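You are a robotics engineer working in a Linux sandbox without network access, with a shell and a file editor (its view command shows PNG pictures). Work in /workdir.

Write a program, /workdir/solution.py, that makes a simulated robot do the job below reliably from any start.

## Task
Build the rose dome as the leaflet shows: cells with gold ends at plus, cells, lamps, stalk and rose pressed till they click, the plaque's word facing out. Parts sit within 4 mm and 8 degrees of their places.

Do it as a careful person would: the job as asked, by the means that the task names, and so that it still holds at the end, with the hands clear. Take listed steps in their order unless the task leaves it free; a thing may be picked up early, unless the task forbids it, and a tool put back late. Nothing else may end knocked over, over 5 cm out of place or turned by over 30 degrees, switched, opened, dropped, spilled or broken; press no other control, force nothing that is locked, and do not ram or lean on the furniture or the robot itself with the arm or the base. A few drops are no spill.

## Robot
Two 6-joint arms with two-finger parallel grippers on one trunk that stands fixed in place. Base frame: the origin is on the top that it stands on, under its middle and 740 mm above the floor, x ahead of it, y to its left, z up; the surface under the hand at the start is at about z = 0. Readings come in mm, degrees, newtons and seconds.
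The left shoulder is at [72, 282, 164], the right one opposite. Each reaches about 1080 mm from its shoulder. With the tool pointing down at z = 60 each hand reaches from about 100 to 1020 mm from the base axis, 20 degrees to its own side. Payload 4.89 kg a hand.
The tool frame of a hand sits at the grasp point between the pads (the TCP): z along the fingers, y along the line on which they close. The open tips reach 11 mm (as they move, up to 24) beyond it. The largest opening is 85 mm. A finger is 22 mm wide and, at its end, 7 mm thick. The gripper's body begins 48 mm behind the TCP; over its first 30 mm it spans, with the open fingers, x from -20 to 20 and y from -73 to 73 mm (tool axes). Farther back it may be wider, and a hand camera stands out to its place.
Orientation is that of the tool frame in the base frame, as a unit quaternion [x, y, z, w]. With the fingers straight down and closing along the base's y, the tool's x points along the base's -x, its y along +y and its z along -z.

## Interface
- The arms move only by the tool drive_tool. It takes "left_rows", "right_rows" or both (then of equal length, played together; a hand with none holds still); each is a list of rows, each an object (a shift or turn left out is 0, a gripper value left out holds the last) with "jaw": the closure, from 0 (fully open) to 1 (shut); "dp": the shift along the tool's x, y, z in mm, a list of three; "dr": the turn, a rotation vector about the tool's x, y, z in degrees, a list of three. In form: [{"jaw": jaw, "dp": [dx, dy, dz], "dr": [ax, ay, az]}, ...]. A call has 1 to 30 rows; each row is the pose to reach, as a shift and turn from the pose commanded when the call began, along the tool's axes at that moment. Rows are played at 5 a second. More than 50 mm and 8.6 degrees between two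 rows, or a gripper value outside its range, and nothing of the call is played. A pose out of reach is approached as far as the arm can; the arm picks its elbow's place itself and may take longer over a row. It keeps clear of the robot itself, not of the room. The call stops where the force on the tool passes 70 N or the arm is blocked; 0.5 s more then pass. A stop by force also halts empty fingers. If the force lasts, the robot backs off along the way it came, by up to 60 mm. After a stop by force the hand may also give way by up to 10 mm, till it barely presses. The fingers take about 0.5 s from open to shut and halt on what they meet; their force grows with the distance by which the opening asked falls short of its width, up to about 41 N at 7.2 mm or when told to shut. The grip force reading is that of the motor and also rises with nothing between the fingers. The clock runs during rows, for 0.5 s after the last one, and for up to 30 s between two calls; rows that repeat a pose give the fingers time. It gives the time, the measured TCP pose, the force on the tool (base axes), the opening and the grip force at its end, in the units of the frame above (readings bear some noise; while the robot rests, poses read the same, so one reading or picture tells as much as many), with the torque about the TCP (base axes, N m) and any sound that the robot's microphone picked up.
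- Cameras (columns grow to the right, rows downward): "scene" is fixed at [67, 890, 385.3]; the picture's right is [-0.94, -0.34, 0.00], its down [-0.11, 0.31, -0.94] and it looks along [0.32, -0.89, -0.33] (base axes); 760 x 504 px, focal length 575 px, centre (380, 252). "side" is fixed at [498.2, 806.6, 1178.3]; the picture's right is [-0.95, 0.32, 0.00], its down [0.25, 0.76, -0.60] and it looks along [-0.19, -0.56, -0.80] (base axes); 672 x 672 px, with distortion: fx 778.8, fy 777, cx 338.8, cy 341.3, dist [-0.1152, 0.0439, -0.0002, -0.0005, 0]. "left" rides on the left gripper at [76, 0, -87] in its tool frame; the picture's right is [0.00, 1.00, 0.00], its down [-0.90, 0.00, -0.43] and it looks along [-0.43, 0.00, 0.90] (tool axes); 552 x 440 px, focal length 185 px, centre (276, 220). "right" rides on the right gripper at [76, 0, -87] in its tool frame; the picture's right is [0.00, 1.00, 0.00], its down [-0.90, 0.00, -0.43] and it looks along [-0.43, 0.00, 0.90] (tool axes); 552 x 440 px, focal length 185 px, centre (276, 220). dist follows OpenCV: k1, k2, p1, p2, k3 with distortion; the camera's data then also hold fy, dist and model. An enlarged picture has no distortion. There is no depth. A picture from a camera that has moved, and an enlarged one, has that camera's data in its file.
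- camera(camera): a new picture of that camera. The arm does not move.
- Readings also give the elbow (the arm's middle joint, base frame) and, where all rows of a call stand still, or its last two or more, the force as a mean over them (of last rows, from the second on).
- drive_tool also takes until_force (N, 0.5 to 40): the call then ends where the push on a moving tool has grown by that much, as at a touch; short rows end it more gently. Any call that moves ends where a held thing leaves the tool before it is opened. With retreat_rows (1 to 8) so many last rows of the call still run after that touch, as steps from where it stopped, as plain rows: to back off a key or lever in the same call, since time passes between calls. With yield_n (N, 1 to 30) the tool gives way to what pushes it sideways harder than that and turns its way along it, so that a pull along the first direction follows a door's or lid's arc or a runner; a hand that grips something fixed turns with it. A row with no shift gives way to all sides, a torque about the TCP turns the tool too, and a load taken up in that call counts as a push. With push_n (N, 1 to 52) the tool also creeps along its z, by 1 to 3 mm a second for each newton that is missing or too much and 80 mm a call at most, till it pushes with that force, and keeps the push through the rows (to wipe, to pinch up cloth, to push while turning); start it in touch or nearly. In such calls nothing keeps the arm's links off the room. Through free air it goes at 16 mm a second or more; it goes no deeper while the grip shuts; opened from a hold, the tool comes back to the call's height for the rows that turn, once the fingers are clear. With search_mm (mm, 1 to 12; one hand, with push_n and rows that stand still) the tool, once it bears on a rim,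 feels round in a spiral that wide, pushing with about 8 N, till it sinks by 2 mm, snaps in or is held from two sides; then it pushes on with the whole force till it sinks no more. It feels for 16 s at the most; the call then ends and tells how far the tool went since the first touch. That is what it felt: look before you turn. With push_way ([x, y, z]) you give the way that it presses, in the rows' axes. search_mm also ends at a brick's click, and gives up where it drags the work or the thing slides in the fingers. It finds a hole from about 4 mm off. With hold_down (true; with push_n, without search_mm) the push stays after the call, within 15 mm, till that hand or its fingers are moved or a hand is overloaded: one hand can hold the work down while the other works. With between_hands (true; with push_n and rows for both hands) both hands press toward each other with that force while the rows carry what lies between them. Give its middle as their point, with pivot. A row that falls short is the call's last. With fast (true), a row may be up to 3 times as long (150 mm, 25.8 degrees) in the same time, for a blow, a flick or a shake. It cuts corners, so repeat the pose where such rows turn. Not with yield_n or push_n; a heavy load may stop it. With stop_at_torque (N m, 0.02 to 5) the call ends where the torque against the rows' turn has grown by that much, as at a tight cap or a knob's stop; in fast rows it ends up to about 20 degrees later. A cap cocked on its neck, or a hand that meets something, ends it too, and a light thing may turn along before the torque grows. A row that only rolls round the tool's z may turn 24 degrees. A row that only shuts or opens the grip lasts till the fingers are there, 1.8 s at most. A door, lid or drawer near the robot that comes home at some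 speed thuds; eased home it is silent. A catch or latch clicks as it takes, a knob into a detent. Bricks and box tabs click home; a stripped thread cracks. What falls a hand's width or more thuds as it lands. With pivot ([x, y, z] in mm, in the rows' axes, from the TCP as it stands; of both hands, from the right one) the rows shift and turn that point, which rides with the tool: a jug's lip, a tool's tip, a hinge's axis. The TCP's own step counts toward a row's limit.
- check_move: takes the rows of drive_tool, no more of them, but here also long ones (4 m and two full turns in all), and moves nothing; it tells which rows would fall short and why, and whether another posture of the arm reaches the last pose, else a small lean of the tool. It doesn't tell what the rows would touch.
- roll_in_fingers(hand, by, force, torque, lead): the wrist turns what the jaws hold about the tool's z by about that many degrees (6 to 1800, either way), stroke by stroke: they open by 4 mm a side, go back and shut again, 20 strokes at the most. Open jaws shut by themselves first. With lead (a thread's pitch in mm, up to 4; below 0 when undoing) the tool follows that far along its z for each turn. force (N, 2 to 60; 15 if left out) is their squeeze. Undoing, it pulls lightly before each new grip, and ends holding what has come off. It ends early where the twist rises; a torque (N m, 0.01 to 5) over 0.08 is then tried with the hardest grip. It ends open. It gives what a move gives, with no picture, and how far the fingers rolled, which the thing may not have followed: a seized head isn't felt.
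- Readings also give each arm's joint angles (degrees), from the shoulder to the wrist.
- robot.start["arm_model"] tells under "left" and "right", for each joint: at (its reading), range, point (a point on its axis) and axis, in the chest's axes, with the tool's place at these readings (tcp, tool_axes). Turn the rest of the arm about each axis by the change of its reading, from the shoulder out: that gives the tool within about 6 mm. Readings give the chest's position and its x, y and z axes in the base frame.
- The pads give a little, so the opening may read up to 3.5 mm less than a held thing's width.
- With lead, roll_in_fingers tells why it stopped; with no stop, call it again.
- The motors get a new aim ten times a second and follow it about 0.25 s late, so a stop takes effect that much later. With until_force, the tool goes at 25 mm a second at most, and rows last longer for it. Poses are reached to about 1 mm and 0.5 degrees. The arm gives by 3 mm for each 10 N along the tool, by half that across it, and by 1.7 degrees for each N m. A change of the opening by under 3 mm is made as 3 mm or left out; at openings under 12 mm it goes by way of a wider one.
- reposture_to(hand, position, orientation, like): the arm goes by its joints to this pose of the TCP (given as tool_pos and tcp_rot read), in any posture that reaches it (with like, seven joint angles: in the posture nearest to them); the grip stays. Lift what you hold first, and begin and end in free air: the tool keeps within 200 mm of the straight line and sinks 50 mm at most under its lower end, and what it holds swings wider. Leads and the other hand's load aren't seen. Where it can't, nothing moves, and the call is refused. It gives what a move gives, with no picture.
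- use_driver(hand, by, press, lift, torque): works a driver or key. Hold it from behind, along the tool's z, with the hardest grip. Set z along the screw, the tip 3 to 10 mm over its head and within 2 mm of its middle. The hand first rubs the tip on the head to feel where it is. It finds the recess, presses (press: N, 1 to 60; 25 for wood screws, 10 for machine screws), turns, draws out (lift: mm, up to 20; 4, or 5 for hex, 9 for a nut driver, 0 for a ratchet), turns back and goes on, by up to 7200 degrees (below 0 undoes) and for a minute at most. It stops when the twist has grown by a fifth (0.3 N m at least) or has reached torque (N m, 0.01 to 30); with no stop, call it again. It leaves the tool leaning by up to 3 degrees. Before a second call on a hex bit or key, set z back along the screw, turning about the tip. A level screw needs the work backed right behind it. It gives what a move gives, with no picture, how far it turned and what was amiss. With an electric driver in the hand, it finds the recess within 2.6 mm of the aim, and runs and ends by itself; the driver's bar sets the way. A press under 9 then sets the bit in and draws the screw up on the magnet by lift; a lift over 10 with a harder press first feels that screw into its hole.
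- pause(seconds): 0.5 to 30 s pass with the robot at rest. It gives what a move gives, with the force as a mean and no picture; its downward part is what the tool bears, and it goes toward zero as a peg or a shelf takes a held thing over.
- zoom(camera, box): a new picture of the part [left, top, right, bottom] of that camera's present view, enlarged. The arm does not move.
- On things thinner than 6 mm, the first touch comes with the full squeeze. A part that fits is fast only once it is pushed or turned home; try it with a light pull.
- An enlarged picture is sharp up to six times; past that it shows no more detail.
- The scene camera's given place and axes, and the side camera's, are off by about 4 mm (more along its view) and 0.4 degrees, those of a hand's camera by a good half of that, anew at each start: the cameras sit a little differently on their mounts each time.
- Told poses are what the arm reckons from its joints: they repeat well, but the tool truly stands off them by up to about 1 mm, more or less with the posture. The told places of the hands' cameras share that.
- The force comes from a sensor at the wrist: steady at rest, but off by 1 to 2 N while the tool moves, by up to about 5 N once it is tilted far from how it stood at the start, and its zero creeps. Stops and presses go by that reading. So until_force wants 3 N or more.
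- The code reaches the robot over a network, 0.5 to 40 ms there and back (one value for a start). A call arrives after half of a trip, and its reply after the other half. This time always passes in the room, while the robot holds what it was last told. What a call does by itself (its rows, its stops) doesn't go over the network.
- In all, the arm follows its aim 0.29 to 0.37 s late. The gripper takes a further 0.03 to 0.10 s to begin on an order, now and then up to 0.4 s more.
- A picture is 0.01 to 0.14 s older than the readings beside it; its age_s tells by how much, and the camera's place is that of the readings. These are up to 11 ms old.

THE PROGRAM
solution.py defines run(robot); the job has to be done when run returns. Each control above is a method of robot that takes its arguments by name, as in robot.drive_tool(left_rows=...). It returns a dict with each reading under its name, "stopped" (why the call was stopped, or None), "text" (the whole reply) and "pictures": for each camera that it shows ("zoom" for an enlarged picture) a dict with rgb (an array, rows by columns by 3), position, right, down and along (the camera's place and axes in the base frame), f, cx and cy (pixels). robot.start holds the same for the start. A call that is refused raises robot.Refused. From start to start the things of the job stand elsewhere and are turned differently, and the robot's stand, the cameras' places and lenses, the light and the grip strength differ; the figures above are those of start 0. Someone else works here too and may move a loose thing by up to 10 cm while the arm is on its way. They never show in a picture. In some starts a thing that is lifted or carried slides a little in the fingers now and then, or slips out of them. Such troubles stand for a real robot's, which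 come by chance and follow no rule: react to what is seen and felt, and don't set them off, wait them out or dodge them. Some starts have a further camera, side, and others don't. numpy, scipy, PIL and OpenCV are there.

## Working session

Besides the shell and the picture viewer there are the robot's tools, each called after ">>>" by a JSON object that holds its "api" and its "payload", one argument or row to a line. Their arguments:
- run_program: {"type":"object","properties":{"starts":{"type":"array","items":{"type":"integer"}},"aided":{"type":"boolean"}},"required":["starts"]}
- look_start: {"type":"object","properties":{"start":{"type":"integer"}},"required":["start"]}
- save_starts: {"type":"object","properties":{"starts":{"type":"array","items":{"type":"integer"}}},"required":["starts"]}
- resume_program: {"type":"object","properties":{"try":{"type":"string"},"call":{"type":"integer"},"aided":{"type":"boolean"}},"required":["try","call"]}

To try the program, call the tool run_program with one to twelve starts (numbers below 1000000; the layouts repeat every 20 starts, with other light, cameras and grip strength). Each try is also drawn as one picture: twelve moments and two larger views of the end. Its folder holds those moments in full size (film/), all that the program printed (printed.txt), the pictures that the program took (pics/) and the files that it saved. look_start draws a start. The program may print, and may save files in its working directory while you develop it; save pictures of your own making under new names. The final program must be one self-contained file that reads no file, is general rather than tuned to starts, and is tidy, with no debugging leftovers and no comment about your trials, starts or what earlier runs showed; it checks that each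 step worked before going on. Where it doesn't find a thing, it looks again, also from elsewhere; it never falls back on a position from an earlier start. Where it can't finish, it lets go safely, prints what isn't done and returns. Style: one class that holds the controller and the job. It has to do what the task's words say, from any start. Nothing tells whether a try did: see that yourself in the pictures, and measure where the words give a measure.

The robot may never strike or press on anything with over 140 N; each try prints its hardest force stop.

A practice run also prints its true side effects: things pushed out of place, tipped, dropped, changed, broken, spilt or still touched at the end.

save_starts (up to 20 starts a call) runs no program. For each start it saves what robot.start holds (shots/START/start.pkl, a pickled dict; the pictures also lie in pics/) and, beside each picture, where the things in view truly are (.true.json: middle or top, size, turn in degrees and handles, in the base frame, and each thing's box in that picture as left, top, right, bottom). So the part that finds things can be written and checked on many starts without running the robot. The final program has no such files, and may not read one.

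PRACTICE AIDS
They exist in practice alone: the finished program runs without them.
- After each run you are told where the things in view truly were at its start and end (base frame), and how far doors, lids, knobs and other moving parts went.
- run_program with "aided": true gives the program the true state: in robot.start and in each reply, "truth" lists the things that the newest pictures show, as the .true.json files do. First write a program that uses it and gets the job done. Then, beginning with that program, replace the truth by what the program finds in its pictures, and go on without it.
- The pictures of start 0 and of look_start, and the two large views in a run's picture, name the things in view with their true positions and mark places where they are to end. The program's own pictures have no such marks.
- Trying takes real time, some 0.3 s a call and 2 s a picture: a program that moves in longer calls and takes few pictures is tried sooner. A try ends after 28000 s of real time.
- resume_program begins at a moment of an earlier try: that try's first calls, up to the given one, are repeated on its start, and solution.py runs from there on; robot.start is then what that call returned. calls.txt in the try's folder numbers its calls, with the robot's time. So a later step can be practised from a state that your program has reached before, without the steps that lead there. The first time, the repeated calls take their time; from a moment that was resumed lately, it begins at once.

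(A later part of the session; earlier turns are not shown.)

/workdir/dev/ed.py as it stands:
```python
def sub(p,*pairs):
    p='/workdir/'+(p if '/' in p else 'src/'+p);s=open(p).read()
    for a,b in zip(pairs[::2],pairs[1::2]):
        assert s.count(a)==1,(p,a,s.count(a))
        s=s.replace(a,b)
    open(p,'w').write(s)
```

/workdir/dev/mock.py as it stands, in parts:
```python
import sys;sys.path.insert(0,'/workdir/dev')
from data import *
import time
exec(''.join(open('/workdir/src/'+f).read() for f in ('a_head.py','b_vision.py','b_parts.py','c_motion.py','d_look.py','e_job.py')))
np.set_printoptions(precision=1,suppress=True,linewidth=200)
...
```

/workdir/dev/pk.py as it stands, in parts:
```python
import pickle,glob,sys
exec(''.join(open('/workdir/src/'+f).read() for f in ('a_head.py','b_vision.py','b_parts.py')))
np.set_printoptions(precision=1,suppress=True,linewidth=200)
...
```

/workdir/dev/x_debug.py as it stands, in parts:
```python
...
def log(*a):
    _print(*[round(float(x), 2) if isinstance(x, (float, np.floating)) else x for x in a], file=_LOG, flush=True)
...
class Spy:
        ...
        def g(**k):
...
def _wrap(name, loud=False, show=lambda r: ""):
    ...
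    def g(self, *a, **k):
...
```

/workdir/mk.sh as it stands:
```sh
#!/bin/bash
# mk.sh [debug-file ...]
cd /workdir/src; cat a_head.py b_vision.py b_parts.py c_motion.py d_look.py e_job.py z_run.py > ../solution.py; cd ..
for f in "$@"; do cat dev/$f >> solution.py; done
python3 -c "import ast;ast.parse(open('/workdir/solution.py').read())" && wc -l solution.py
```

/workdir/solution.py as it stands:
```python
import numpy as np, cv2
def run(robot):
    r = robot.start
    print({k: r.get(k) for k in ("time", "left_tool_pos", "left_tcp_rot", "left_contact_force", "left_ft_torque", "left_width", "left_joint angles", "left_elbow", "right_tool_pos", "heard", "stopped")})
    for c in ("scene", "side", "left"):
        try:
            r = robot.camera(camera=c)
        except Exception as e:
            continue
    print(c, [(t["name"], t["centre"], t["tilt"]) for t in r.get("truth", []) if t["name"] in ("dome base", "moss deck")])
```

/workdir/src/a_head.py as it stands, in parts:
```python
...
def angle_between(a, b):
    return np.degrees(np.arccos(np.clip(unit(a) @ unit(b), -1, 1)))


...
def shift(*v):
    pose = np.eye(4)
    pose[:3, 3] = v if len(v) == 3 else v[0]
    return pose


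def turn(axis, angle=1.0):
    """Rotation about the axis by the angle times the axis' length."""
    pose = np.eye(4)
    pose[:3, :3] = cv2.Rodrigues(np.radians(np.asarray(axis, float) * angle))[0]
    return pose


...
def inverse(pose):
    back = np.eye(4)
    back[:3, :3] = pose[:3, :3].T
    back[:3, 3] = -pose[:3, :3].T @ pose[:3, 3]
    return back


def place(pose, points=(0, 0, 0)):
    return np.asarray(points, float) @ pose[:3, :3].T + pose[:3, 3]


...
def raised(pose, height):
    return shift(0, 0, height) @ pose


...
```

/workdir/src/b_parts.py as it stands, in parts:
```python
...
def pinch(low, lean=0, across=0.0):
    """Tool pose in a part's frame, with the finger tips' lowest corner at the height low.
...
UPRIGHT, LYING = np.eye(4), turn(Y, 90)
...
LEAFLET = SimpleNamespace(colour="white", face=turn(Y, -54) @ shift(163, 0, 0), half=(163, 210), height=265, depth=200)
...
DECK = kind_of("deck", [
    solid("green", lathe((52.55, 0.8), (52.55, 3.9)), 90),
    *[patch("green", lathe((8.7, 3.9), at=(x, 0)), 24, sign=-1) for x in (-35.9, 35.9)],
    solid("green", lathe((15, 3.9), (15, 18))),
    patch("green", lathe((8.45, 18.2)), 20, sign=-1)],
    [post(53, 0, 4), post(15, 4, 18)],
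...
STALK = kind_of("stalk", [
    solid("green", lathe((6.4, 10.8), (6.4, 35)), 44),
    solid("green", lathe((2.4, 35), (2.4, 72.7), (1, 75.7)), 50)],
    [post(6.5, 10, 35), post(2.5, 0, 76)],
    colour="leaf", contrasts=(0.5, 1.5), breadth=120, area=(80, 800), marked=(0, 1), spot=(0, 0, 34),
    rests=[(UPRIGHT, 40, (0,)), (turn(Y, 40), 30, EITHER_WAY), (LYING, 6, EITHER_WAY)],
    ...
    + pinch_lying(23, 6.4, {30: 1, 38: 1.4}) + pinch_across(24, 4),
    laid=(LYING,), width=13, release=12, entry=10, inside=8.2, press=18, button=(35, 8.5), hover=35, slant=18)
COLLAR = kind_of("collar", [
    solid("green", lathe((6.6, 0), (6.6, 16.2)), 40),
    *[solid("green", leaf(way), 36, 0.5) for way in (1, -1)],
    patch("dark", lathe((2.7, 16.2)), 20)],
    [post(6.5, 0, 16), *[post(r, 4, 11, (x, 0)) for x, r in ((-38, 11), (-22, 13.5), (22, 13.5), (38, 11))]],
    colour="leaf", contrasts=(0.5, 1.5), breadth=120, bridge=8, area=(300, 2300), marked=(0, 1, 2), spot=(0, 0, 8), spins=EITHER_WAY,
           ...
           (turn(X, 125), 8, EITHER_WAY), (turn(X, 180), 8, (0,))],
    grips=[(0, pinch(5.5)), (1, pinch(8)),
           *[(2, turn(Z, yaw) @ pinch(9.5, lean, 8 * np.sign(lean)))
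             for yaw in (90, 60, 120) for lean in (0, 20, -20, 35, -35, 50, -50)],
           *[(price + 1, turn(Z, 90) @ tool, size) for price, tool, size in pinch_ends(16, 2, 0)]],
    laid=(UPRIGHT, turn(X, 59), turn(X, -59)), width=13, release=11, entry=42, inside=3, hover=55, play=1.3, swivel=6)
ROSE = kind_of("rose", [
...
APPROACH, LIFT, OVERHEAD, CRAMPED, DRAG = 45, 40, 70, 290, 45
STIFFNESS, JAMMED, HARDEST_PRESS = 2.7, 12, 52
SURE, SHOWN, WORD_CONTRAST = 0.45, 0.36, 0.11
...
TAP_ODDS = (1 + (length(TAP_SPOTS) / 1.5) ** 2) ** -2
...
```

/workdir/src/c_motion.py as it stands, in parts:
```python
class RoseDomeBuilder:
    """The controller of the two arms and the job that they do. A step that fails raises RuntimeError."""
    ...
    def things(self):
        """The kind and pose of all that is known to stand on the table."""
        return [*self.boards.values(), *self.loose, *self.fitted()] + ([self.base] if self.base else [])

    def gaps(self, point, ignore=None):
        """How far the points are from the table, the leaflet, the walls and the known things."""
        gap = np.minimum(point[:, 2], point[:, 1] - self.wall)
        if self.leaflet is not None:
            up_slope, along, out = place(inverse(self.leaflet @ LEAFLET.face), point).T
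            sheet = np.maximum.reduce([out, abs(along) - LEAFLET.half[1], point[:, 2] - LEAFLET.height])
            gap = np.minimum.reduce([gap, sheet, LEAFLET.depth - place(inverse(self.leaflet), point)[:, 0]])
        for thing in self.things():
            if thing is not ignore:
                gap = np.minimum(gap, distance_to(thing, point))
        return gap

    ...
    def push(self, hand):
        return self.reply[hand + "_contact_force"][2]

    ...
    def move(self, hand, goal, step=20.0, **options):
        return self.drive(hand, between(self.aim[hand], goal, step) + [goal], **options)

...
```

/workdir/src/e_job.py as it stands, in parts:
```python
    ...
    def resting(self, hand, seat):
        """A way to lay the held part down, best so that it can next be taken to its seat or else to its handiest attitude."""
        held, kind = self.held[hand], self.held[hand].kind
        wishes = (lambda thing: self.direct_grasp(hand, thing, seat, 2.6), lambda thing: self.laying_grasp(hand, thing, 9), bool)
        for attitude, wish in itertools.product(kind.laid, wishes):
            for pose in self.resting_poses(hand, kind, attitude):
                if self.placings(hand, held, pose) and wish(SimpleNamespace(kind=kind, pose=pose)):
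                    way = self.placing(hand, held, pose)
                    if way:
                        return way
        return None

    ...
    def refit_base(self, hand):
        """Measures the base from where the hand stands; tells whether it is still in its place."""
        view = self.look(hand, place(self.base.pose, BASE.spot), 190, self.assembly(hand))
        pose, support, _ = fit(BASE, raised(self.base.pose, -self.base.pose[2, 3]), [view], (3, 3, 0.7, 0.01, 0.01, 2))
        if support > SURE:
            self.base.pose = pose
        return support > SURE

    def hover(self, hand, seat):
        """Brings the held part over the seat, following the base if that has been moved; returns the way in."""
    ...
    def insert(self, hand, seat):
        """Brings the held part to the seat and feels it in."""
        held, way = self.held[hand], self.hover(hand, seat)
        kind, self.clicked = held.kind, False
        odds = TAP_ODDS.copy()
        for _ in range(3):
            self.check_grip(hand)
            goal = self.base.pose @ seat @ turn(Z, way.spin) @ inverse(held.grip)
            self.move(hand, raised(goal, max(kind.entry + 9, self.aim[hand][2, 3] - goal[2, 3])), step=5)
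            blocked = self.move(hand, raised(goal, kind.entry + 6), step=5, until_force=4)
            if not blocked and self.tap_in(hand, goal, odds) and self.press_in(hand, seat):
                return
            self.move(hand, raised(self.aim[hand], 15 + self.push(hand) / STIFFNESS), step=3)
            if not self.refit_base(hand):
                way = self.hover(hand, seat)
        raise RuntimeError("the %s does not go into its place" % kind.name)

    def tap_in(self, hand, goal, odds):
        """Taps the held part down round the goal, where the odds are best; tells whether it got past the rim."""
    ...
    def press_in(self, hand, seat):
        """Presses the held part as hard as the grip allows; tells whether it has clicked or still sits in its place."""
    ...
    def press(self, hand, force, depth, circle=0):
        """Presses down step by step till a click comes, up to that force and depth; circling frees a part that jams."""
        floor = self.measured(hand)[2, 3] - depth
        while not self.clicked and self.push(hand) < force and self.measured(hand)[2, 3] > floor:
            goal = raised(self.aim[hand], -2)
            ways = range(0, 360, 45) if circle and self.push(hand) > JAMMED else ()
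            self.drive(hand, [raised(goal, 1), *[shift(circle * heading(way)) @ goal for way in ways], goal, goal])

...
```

View /tmp/a.png

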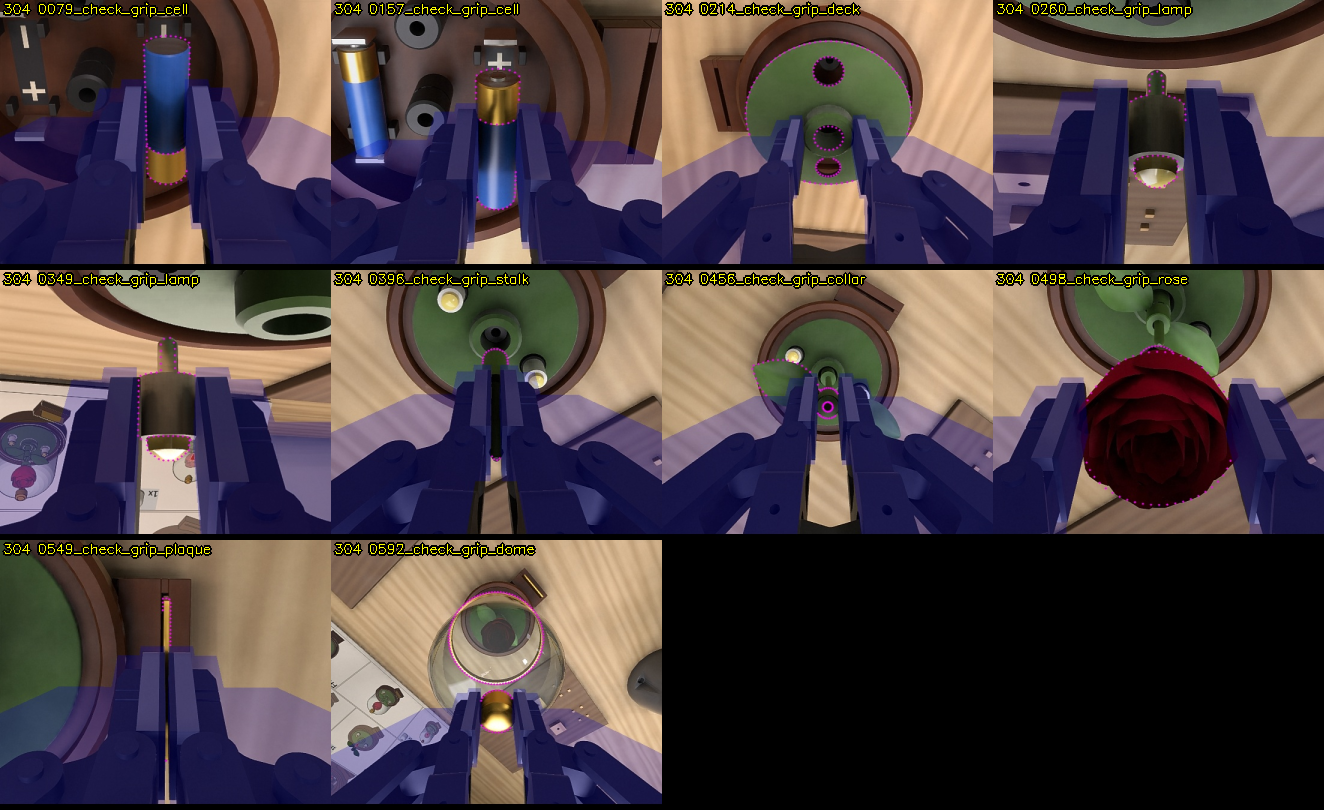

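```bash
cd /workdir; cat > /tmp/e2.py <<'EOF'
import sys; sys.path.insert(0,'/workdir/dev')
from ed import sub
sub('c_motion.py', '''        """How far the points are from the table, the leaflet, the walls and the known things."""''',
 '''        """How far the points are from the table, the walls, the known things and the leaflet, whose top gets a wide berth."""''',
 '''            gap = np.minimum.reduce([gap, sheet, LEAFLET.depth''', '''            sheet -= 3 + 0.1 * point[:, 2]
            gap = np.minimum.reduce([gap, sheet, LEAFLET.depth''')
sub('b_parts.py', 'button=(35, 8.5), hover=35,', 'button=(35, 8.5), hover=55,',
 '''    grips=[(0, pinch(5.5)), (1, pinch(8)),
''', '''    grips=[(0, pinch(5.5)), (1, pinch(8)), (3, turn(X, 180) @ pinch(-3.5)),
''',
 '''    laid=(UPRIGHT, turn(X, 59), turn(X, -59)), width=13, release=11, entry=42, inside=3, hover=55, play=1.3, swivel=6)''',
 '''    laid=[UPRIGHT, *[turn(X, tilt) for tilt in (59, -59, 128, -128)]],
    width=13, release=11, entry=42, inside=3, hover=55, play=1.3, swivel=6)''',
 'STIFFNESS, JAMMED, HARDEST_PRESS = 2.7, 12, 52', 'STIFFNESS, JAMMED, HARDEST_PRESS, BASE_WEIGHT = 2.7, 12, 52, 4')
sub('e_job.py', '''        """Brings the held part to the seat and feels it in."""
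        held, way = self.held[hand], self.hover(hand, seat)
        kind, self.clicked = held.kind, False
        odds = TAP_ODDS.copy()
''', '''        """Brings the held part to the seat and feels it in. A part that touches too early has slid down in the fingers."""
        held, way = self.held[hand], self.hover(hand, seat)
        kind, self.clicked = held.kind, False
        odds, load = TAP_ODDS.copy(), self.push(hand)
''', '''            blocked = self.move(hand, raised(goal, kind.entry + 6), step=5, until_force=4)
            if not blocked and self.tap_in(hand, goal, odds) and self.press_in(hand, seat):
                return
            self.move(hand, raised(self.aim[hand], 15 + self.push(hand) / STIFFNESS), step=3)
            if not self.refit_base(hand):
                way = self.hover(hand, seat)
        raise RuntimeError("the %s does not go into its place" % kind.name)
''', '''            slide = 0
            if self.move(hand, raised(goal, kind.entry + 6), step=5, until_force=4):
                slide = self.aim[hand][2, 3] - goal[2, 3] - kind.entry
                self.press(hand, kind.press, kind.entry)
            elif self.tap_in(hand, goal, odds) and self.press_in(hand, seat):
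                return
            if self.clicked or not self.back_off(hand, load):
                return
            if not self.refit_base(hand):
                way = self.hover(hand, seat)
            elif slide < kind.hover - kind.entry - 6:
                held.grip = inverse(self.aim[hand]) @ raised(self.aim[hand] @ held.grip, -slide)
        raise RuntimeError("the %s does not go into its place" % kind.name)

    def back_off(self, hand, load):
        """Lifts the held part off its seat; tells whether it came free. If it takes the base along, that is put back."""
        eased = raised(self.aim[hand], max(0, self.push(hand) - load) / STIFFNESS)
        self.move(hand, raised(eased, 7), step=3)
        free = load - self.push(hand) < 0.7 * BASE_WEIGHT
        self.move(hand, raised(eased, 15 if free else 0), step=3)
        return free
''',
'''        for attitude, wish in itertools.product(kind.laid, wishes):
''', '''        as_held = self.aim[hand] @ held.grip
        for attitude, wish in [*itertools.product(kind.laid, wishes), (shift(-place(as_held)) @ as_held, bool)]:
''')
EOF
python3 /tmp/e2.py; cat dev/ed.py; grep -h -c . /dev/null; python3 - <<'EOF'
import re,glob
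# how often was the guarded descent blocked in the past?
for f in sorted(glob.glob('/workdir/runs/0[4-6]*/log.txt')):
    L=open(f).read().split('\n')
    for i,l in enumerate(L):
        if 'check_grip' in l and i+2<len(L) and 'TOUCH' in L[i+2] and L[i+1].startswith('    #'):
            print(f[14:-8],l[:70],'|',L[i+2][:70])
EOF
```

```text
def sub(p,*pairs):
    p='/workdir/'+(p if '/' in p else 'src/'+p);s=open(p).read()
    for a,b in zip(pairs[::2],pairs[1::2]):
        assert s.count(a)==1,(p,a,s.count(a))
        s=s.replace(a,b)
    open(p,'w').write(s)
0
045_start88   #2103 check_grip dome sup 0.74 moved [ 0.1  0.3 -0.6] [ 0.4 -0.1  0. |     #2105 r [378.2  23.2 203.6] F [-1.3  0.7 -2.7] w 21.9 31.8  TOUCH
045_start88   #2108 check_grip dome sup 0.79 moved [ 0.1  0.1 -0. ] [-0.  -0.1  0. |     #2110 r [378.1  23.2 203.7] F [-1.3  0.7 -2.3] w 21.9 31.8  TOUCH
045_start88   #2113 check_grip dome sup 0.77 moved [ 0.   0.1 -0. ] [ 0.  0. -0.]  |     #2115 r [378.9  23.3 203.6] F [-1.1  1.  -2.6] w 21.9 31.9  TOUCH
045_start88   #2258 check_grip dome sup 0.73 moved [ 0.2  0.1 -0.6] [-0.6  1.4  0. |     #2260 r [377.6  22.4 202.6] F [-1.2  0.7 -1.4] w 21.9 32.5  TOUCH
048_start119   #641 check_grip plaque sup 0.87 moved [ 0.1  0.1 -0.2] [0.  0.4 0. ] |     #645 r [ 210.8 -352.6   60.5] F [-0.1  0.1 -0.1] w 1.9 34.3  TOUCH
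049_start125   #1553 check_grip plaque sup 1.0 moved [0.5 0.  0.3] [-0.3  1.3  0.5] |     #1557 r [ 224.  -369.7   52.9] F [-1.6  0.7  0.7] w 50.1 39.5  TOU
053_start244   #188 check_grip plaque sup 0.92 moved [ 0.2 -0.3  0.5] [ 0.3 -0.6  0 |     #190 l [193.9  34.2  70.3] F [-0.1 -0.1 -0.2] w 2.0 30.2  TOUCH
053_start244   #193 check_grip plaque sup 0.99 moved [0.1 0.2 0.2] [ 0.1 -0.6  0.1] |     #195 l [193.8  34.3  69.8] F [-0.5 -1.1  0.1] w 2.0 30.5  TOUCH
053_start244   #204 check_grip plaque sup 0.92 moved [-0.1 -0.1  0.2] [-0.1 -0.5 -0 |     #208 l [ 220.9 -271.    61.4] F [-0.8 -1.9 -0.7] w 2.0 29.8  TOUCH
```

```bash
cd /workdir; cat > /tmp/e3.py <<'EOF'
import sys; sys.path.insert(0,'/workdir/dev')
from ed import sub
sub('e_job.py', '''feels it in. A part that touches too early has slid down in the fingers."""''', '''feels it in."""''',
'''            slide = 0
            if self.move(hand, raised(goal, kind.entry + 6), step=5, until_force=4):
                slide = self.aim[hand][2, 3] - goal[2, 3] - kind.entry
                self.press(hand, kind.press, kind.entry)
            elif self.tap_in(hand, goal, odds) and self.press_in(hand, seat):
                return
''', '''            blocked = self.move(hand, raised(goal, kind.entry + 6), step=5, until_force=4)
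            if not blocked and self.tap_in(hand, goal, odds) and self.press_in(hand, seat):
                return
            if blocked and kind is STALK:  # it has slid down between the fingers, which hide that from the camera
                slide = self.aim[hand][2, 3] - goal[2, 3] - kind.entry
                held.grip = inverse(goal) @ raised(goal @ held.grip, -slide)
                self.press(hand, kind.press, kind.entry)
''', '''                way = self.hover(hand, seat)
            elif slide < kind.hover - kind.entry - 6:
                held.grip = inverse(self.aim[hand]) @ raised(self.aim[hand] @ held.grip, -slide)
''', '''                way = self.hover(hand, seat)
''')
EOF
python3 /tmp/e3.py; cat > dev/x_slide.py <<'EOF'
# ======== development only: deck, a stalk that is taken too high, a collar that is laid upside down ========
import os as _os
_N = int(_os.getcwd().split("start")[-1])
_SLIDE = (27, 8, 34, 15, 20, 4)[_N % 6]
_c3 = RoseDomeBuilder.carry_out
def _only(self, step):
    if step.kind not in (DECK, STALK, COLLAR): return
    _c3(self, step); log("  @@ ok", step.kind.name)
RoseDomeBuilder.carry_out = _only
_ins = RoseDomeBuilder.insert
_ONCE = set()
_pk = RoseDomeBuilder.pick
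def _pick(self, hand, thing, grasp):
    if thing.kind is STALK and "s" not in _ONCE:
        _ONCE.add("s"); log("  @@ slide", _SLIDE)
        true = grasp.grip
        grasp.grip = shift(0, 0, _SLIDE) @ true
        grasp.poses[0] = raised(grasp.poses[0], _SLIDE)
        _pk(self, hand, thing, grasp)
        self.held[hand].grip = shift(0, 0, -_SLIDE) @ self.held[hand].grip
        return
    _pk(self, hand, thing, grasp)
RoseDomeBuilder.pick = _pick
_wrap("back_off", show=lambda r: "free %s" % r)
_wrap("laying_grasp", show=lambda g: g and "price %.1f tilt %.0f" % (g.price, angle_between(g.tool[:3, 2], -Z)))
print = lambda *a: log("  PRINT", *[str(x)[:110] for x in a])
EOF
sed -i 's/if step.kind not in (DECK, STALK, COLLAR)/if step.kind not in (DECK, STALK)/' dev/x_slide.py
./mk.sh x_debug.py x_slide.py; cd /tmp/w_start1 && python3 -c "exec(open('/workdir/solution.py').read())"
```

```text
1745 solution.py
```

>>> {"api": "run_program", "payload": {
  "starts": [120,121,122,123],
  "aided": true
}}

```text
start 120: the program ran to its end; ended at 207 s after 150 calls; force stops 0; side effects: none; picture: runs/065_start120/film.png
truly, at the start (base frame, mm): dome base middle [279.0, 19.0, 15.0], turned -63.0 degrees; moss deck middle [434.0, 261.0, 16.0], turned -2.0 degrees; rose leaf collar middle [355.0, -336.0, 17.0], turned -135.0 degrees; brass plaque middle [255.0, -270.0, 22.0], turned -90.0 degrees; clear dome middle [494.0, -249.0, 88.0], turned -31.0 degrees; battery cell middle [212.0, 399.0, 15.0], turned -81.0 degrees; battery cell middle [226.0, 310.0, 15.0], turned -81.0 degrees; lamp plug middle [342.0, 391.0, 15.0], turned 46.0 degrees; lamp plug middle [354.0, 335.0, 15.0], turned 91.0 degrees; rose stalk middle [335.0, -155.0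, 48.0], turned -90.0 degrees; velvet rose head middle [224.0, -167.0, 35.0], turned 142.0 degrees; rose dome leaflet middle [629.0, 70.0, 133.0], turned -90.0 degrees; rose dome trimmings board middle [360.0, -230.0, 11.0], turned -90.0 degrees
truly, at the end (base frame, mm): dome base middle [280.0, 19.0, 15.0], turned -63.0 degrees; moss deck middle [292.0, 25.0, 33.0], turned -63.0 degrees; rose leaf collar middle [355.0, -336.0, 17.0], turned -135.0 degrees; brass plaque middle [255.0, -270.0, 22.0], turned -90.0 degrees; clear dome middle [494.0, -249.0, 88.0], turned -32.0 degrees; battery cell middle [212.0, 399.0, 15.0], turned -81.0 degrees; battery cell middle [226.0, 310.0, 15.0], turned -81.0 degrees; lamp plug middle [342.0, 391.0, 15.0], turned 46.0 degrees; lamp plug middle [354.0, 335.0, 15.0], turned 91.0 degrees; rose stalk middle [292.0, 26.0, 57.0], turned -83.0 degrees; velvet rose head middle [224.0, -167.0, 35.0], turned 142.0 degrees

start 121: the program ran to its end; ended at 245 s after 173 calls; force stops 0; side effects: none; picture: runs/065_start121/film.png
truly, at the start (base frame, mm): dome base middle [354.0, 51.0, 15.0], turned 114.0 degrees; moss deck middle [514.0, 370.0, 17.0], turned -87.0 degrees; rose leaf collar middle [343.0, -262.0, 17.0], turned -92.0 degrees; brass plaque middle [263.0, -265.0, 22.0], turned -92.0 degrees; clear dome middle [471.0, -268.0, 88.0], turned -132.0 degrees; battery cell middle [256.0, 410.0, 15.0], turned -96.0 degrees; battery cell middle [246.0, 320.0, 15.0], turned -96.0 degrees; lamp plug middle [356.0, 414.0, 15.0], turned -137.0 degrees; lamp plug middle [337.0, 263.0, 15.0], turned 119.0 degrees; rose stalk middle [347.0, -152.0, 48.0], turned -92.0 degrees; velvet rose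 head middle [126.0, -207.0, 27.0], turned -137.0 degrees; rose dome leaflet middle [640.0, 66.0, 133.0], turned -89.0 degrees; rose dome trimmings board middle [369.0, -228.0, 11.0], turned -92.0 degrees; rose dome parts board middle [359.0, 354.0, 10.0], turned -96.0 degrees
truly, at the end (base frame, mm): dome base middle [353.0, 52.0, 15.0], turned 113.0 degrees; moss deck middle [341.0, 47.0, 33.0], turned 113.0 degrees; rose leaf collar middle [343.0, -262.0, 17.0], turned -92.0 degrees; brass plaque middle [263.0, -265.0, 22.0], turned -92.0 degrees; clear dome middle [471.0, -268.0, 88.0], turned -132.0 degrees; battery cell middle [256.0, 410.0, 15.0], turned -96.0 degrees; battery cell middle [246.0, 320.0, 15.0], turned -96.0 degrees; lamp plug middle [356.0, 414.0, 15.0], turned -137.0 degrees; lamp plug middle [337.0, 263.0, 15.0], turned 119.0 degrees; rose stalk middle [341.0, 47.0, 57.0], turned -86.0 degrees; velvet rose head middle [126.0, -207.0, 27.0], turned -137.0 degrees

start 122: the program ran to its end; ended at 207 s after 155 calls; force stops 0; side effects: none; picture: runs/065_start122/film.png
truly, at the start (base frame, mm): dome base middle [279.0, 108.0, 15.0], turned -100.0 degrees; moss deck middle [503.0, 457.0, 17.0], turned 136.0 degrees; rose leaf collar middle [317.0, -308.0, 9.0], turned -179.0 degrees; brass plaque middle [255.0, -220.0, 22.0], turned -90.0 degrees; clear dome middle [432.0, -133.0, 88.0], turned 170.0 degrees; battery cell middle [263.0, 428.0, 15.0], turned -90.0 degrees; battery cell middle [263.0, 338.0, 15.0], turned -90.0 degrees; lamp plug middle [402.0, 527.0, 7.0], turned 110.0 degrees; lamp plug middle [455.0, 241.0, 7.0], turned -178.0 degrees; rose stalk middle [335.0, -105.0, 48.0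], turned -90.0 degrees; velvet rose head middle [118.0, -61.0, 27.0], turned 104.0 degrees; rose dome parts board middle [372.0, 383.0, 10.0], turned -90.0 degrees; rose dome leaflet middle [636.0, 57.0, 133.0], turned -90.0 degrees; rose dome trimmings board middle [360.0, -180.0, 11.0], turned -90.0 degrees
truly, at the end (base frame, mm): dome base middle [279.0, 108.0, 15.0], turned -100.0 degrees; moss deck middle [292.0, 105.0, 33.0], turned 80.0 degrees; rose leaf collar middle [317.0, -308.0, 9.0], turned -179.0 degrees; brass plaque middle [255.0, -220.0, 22.0], turned -90.0 degrees; clear dome middle [432.0, -133.0, 88.0], turned 170.0 degrees; battery cell middle [263.0, 428.0, 15.0], turned -90.0 degrees; battery cell middle [263.0, 338.0, 15.0], turned -90.0 degrees; lamp plug middle [402.0, 527.0, 7.0], turned 110.0 degrees; lamp plug middle [455.0, 241.0, 7.0], turned -178.0 degrees; rose stalk middle [292.0, 106.0, 58.0], turned -57.0 degrees; velvet rose head middle [118.0, -61.0, 27.0], turned 104.0 degrees

start 123: the program ran to its end; ended at 228 s after 175 calls; force stops 0; side effects: none; picture: runs/065_start123/film.png
truly, at the start (base frame, mm): dome base middle [265.0, 89.0, 15.0], turned 36.0 degrees; moss deck middle [431.0, 309.0, 17.0], turned -177.0 degrees; rose leaf collar middle [291.0, -288.0, 17.0], turned -99.0 degrees; brass plaque middle [255.0, -270.0, 22.0], turned -90.0 degrees; clear dome middle [434.0, -309.0, 88.0], turned 9.0 degrees; battery cell middle [246.0, 443.0, 15.0], turned -100.0 degrees; battery cell middle [231.0, 354.0, 15.0], turned -100.0 degrees; lamp plug middle [294.0, 465.0, 15.0], turned 38.0 degrees; lamp plug middle [359.0, 393.0, 15.0], turned 66.0 degrees; rose stalk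 middle [335.0, -155.0, 48.0], turned -90.0 degrees; velvet rose head middle [182.0, -210.0, 27.0], turned -63.0 degrees; rose dome leaflet middle [632.0, -10.0, 133.0], turned -88.0 degrees; rose dome trimmings board middle [360.0, -230.0, 11.0], turned -90.0 degrees; rose dome parts board middle [346.0, 380.0, 10.0], turned -100.0 degrees
truly, at the end (base frame, mm): dome base middle [265.0, 89.0, 15.0], turned 36.0 degrees; moss deck middle [256.0, 98.0, 33.0], turned -144.0 degrees; rose leaf collar middle [291.0, -288.0, 17.0], turned -99.0 degrees; brass plaque middle [255.0, -270.0, 22.0], turned -90.0 degrees; clear dome middle [434.0, -309.0, 88.0], turned 9.0 degrees; battery cell middle [246.0, 443.0, 15.0], turned -100.0 degrees; battery cell middle [231.0, 354.0, 15.0], turned -100.0 degrees; lamp plug middle [294.0, 465.0, 15.0], turned 38.0 degrees; lamp plug middle [359.0, 393.0, 15.0], turned 66.0 degrees; rose stalk middle [256.0, 99.0, 58.0], turned -73.0 degrees; velvet rose head middle [182.0, -210.0, 27.0], turned -63.0 degrees
```

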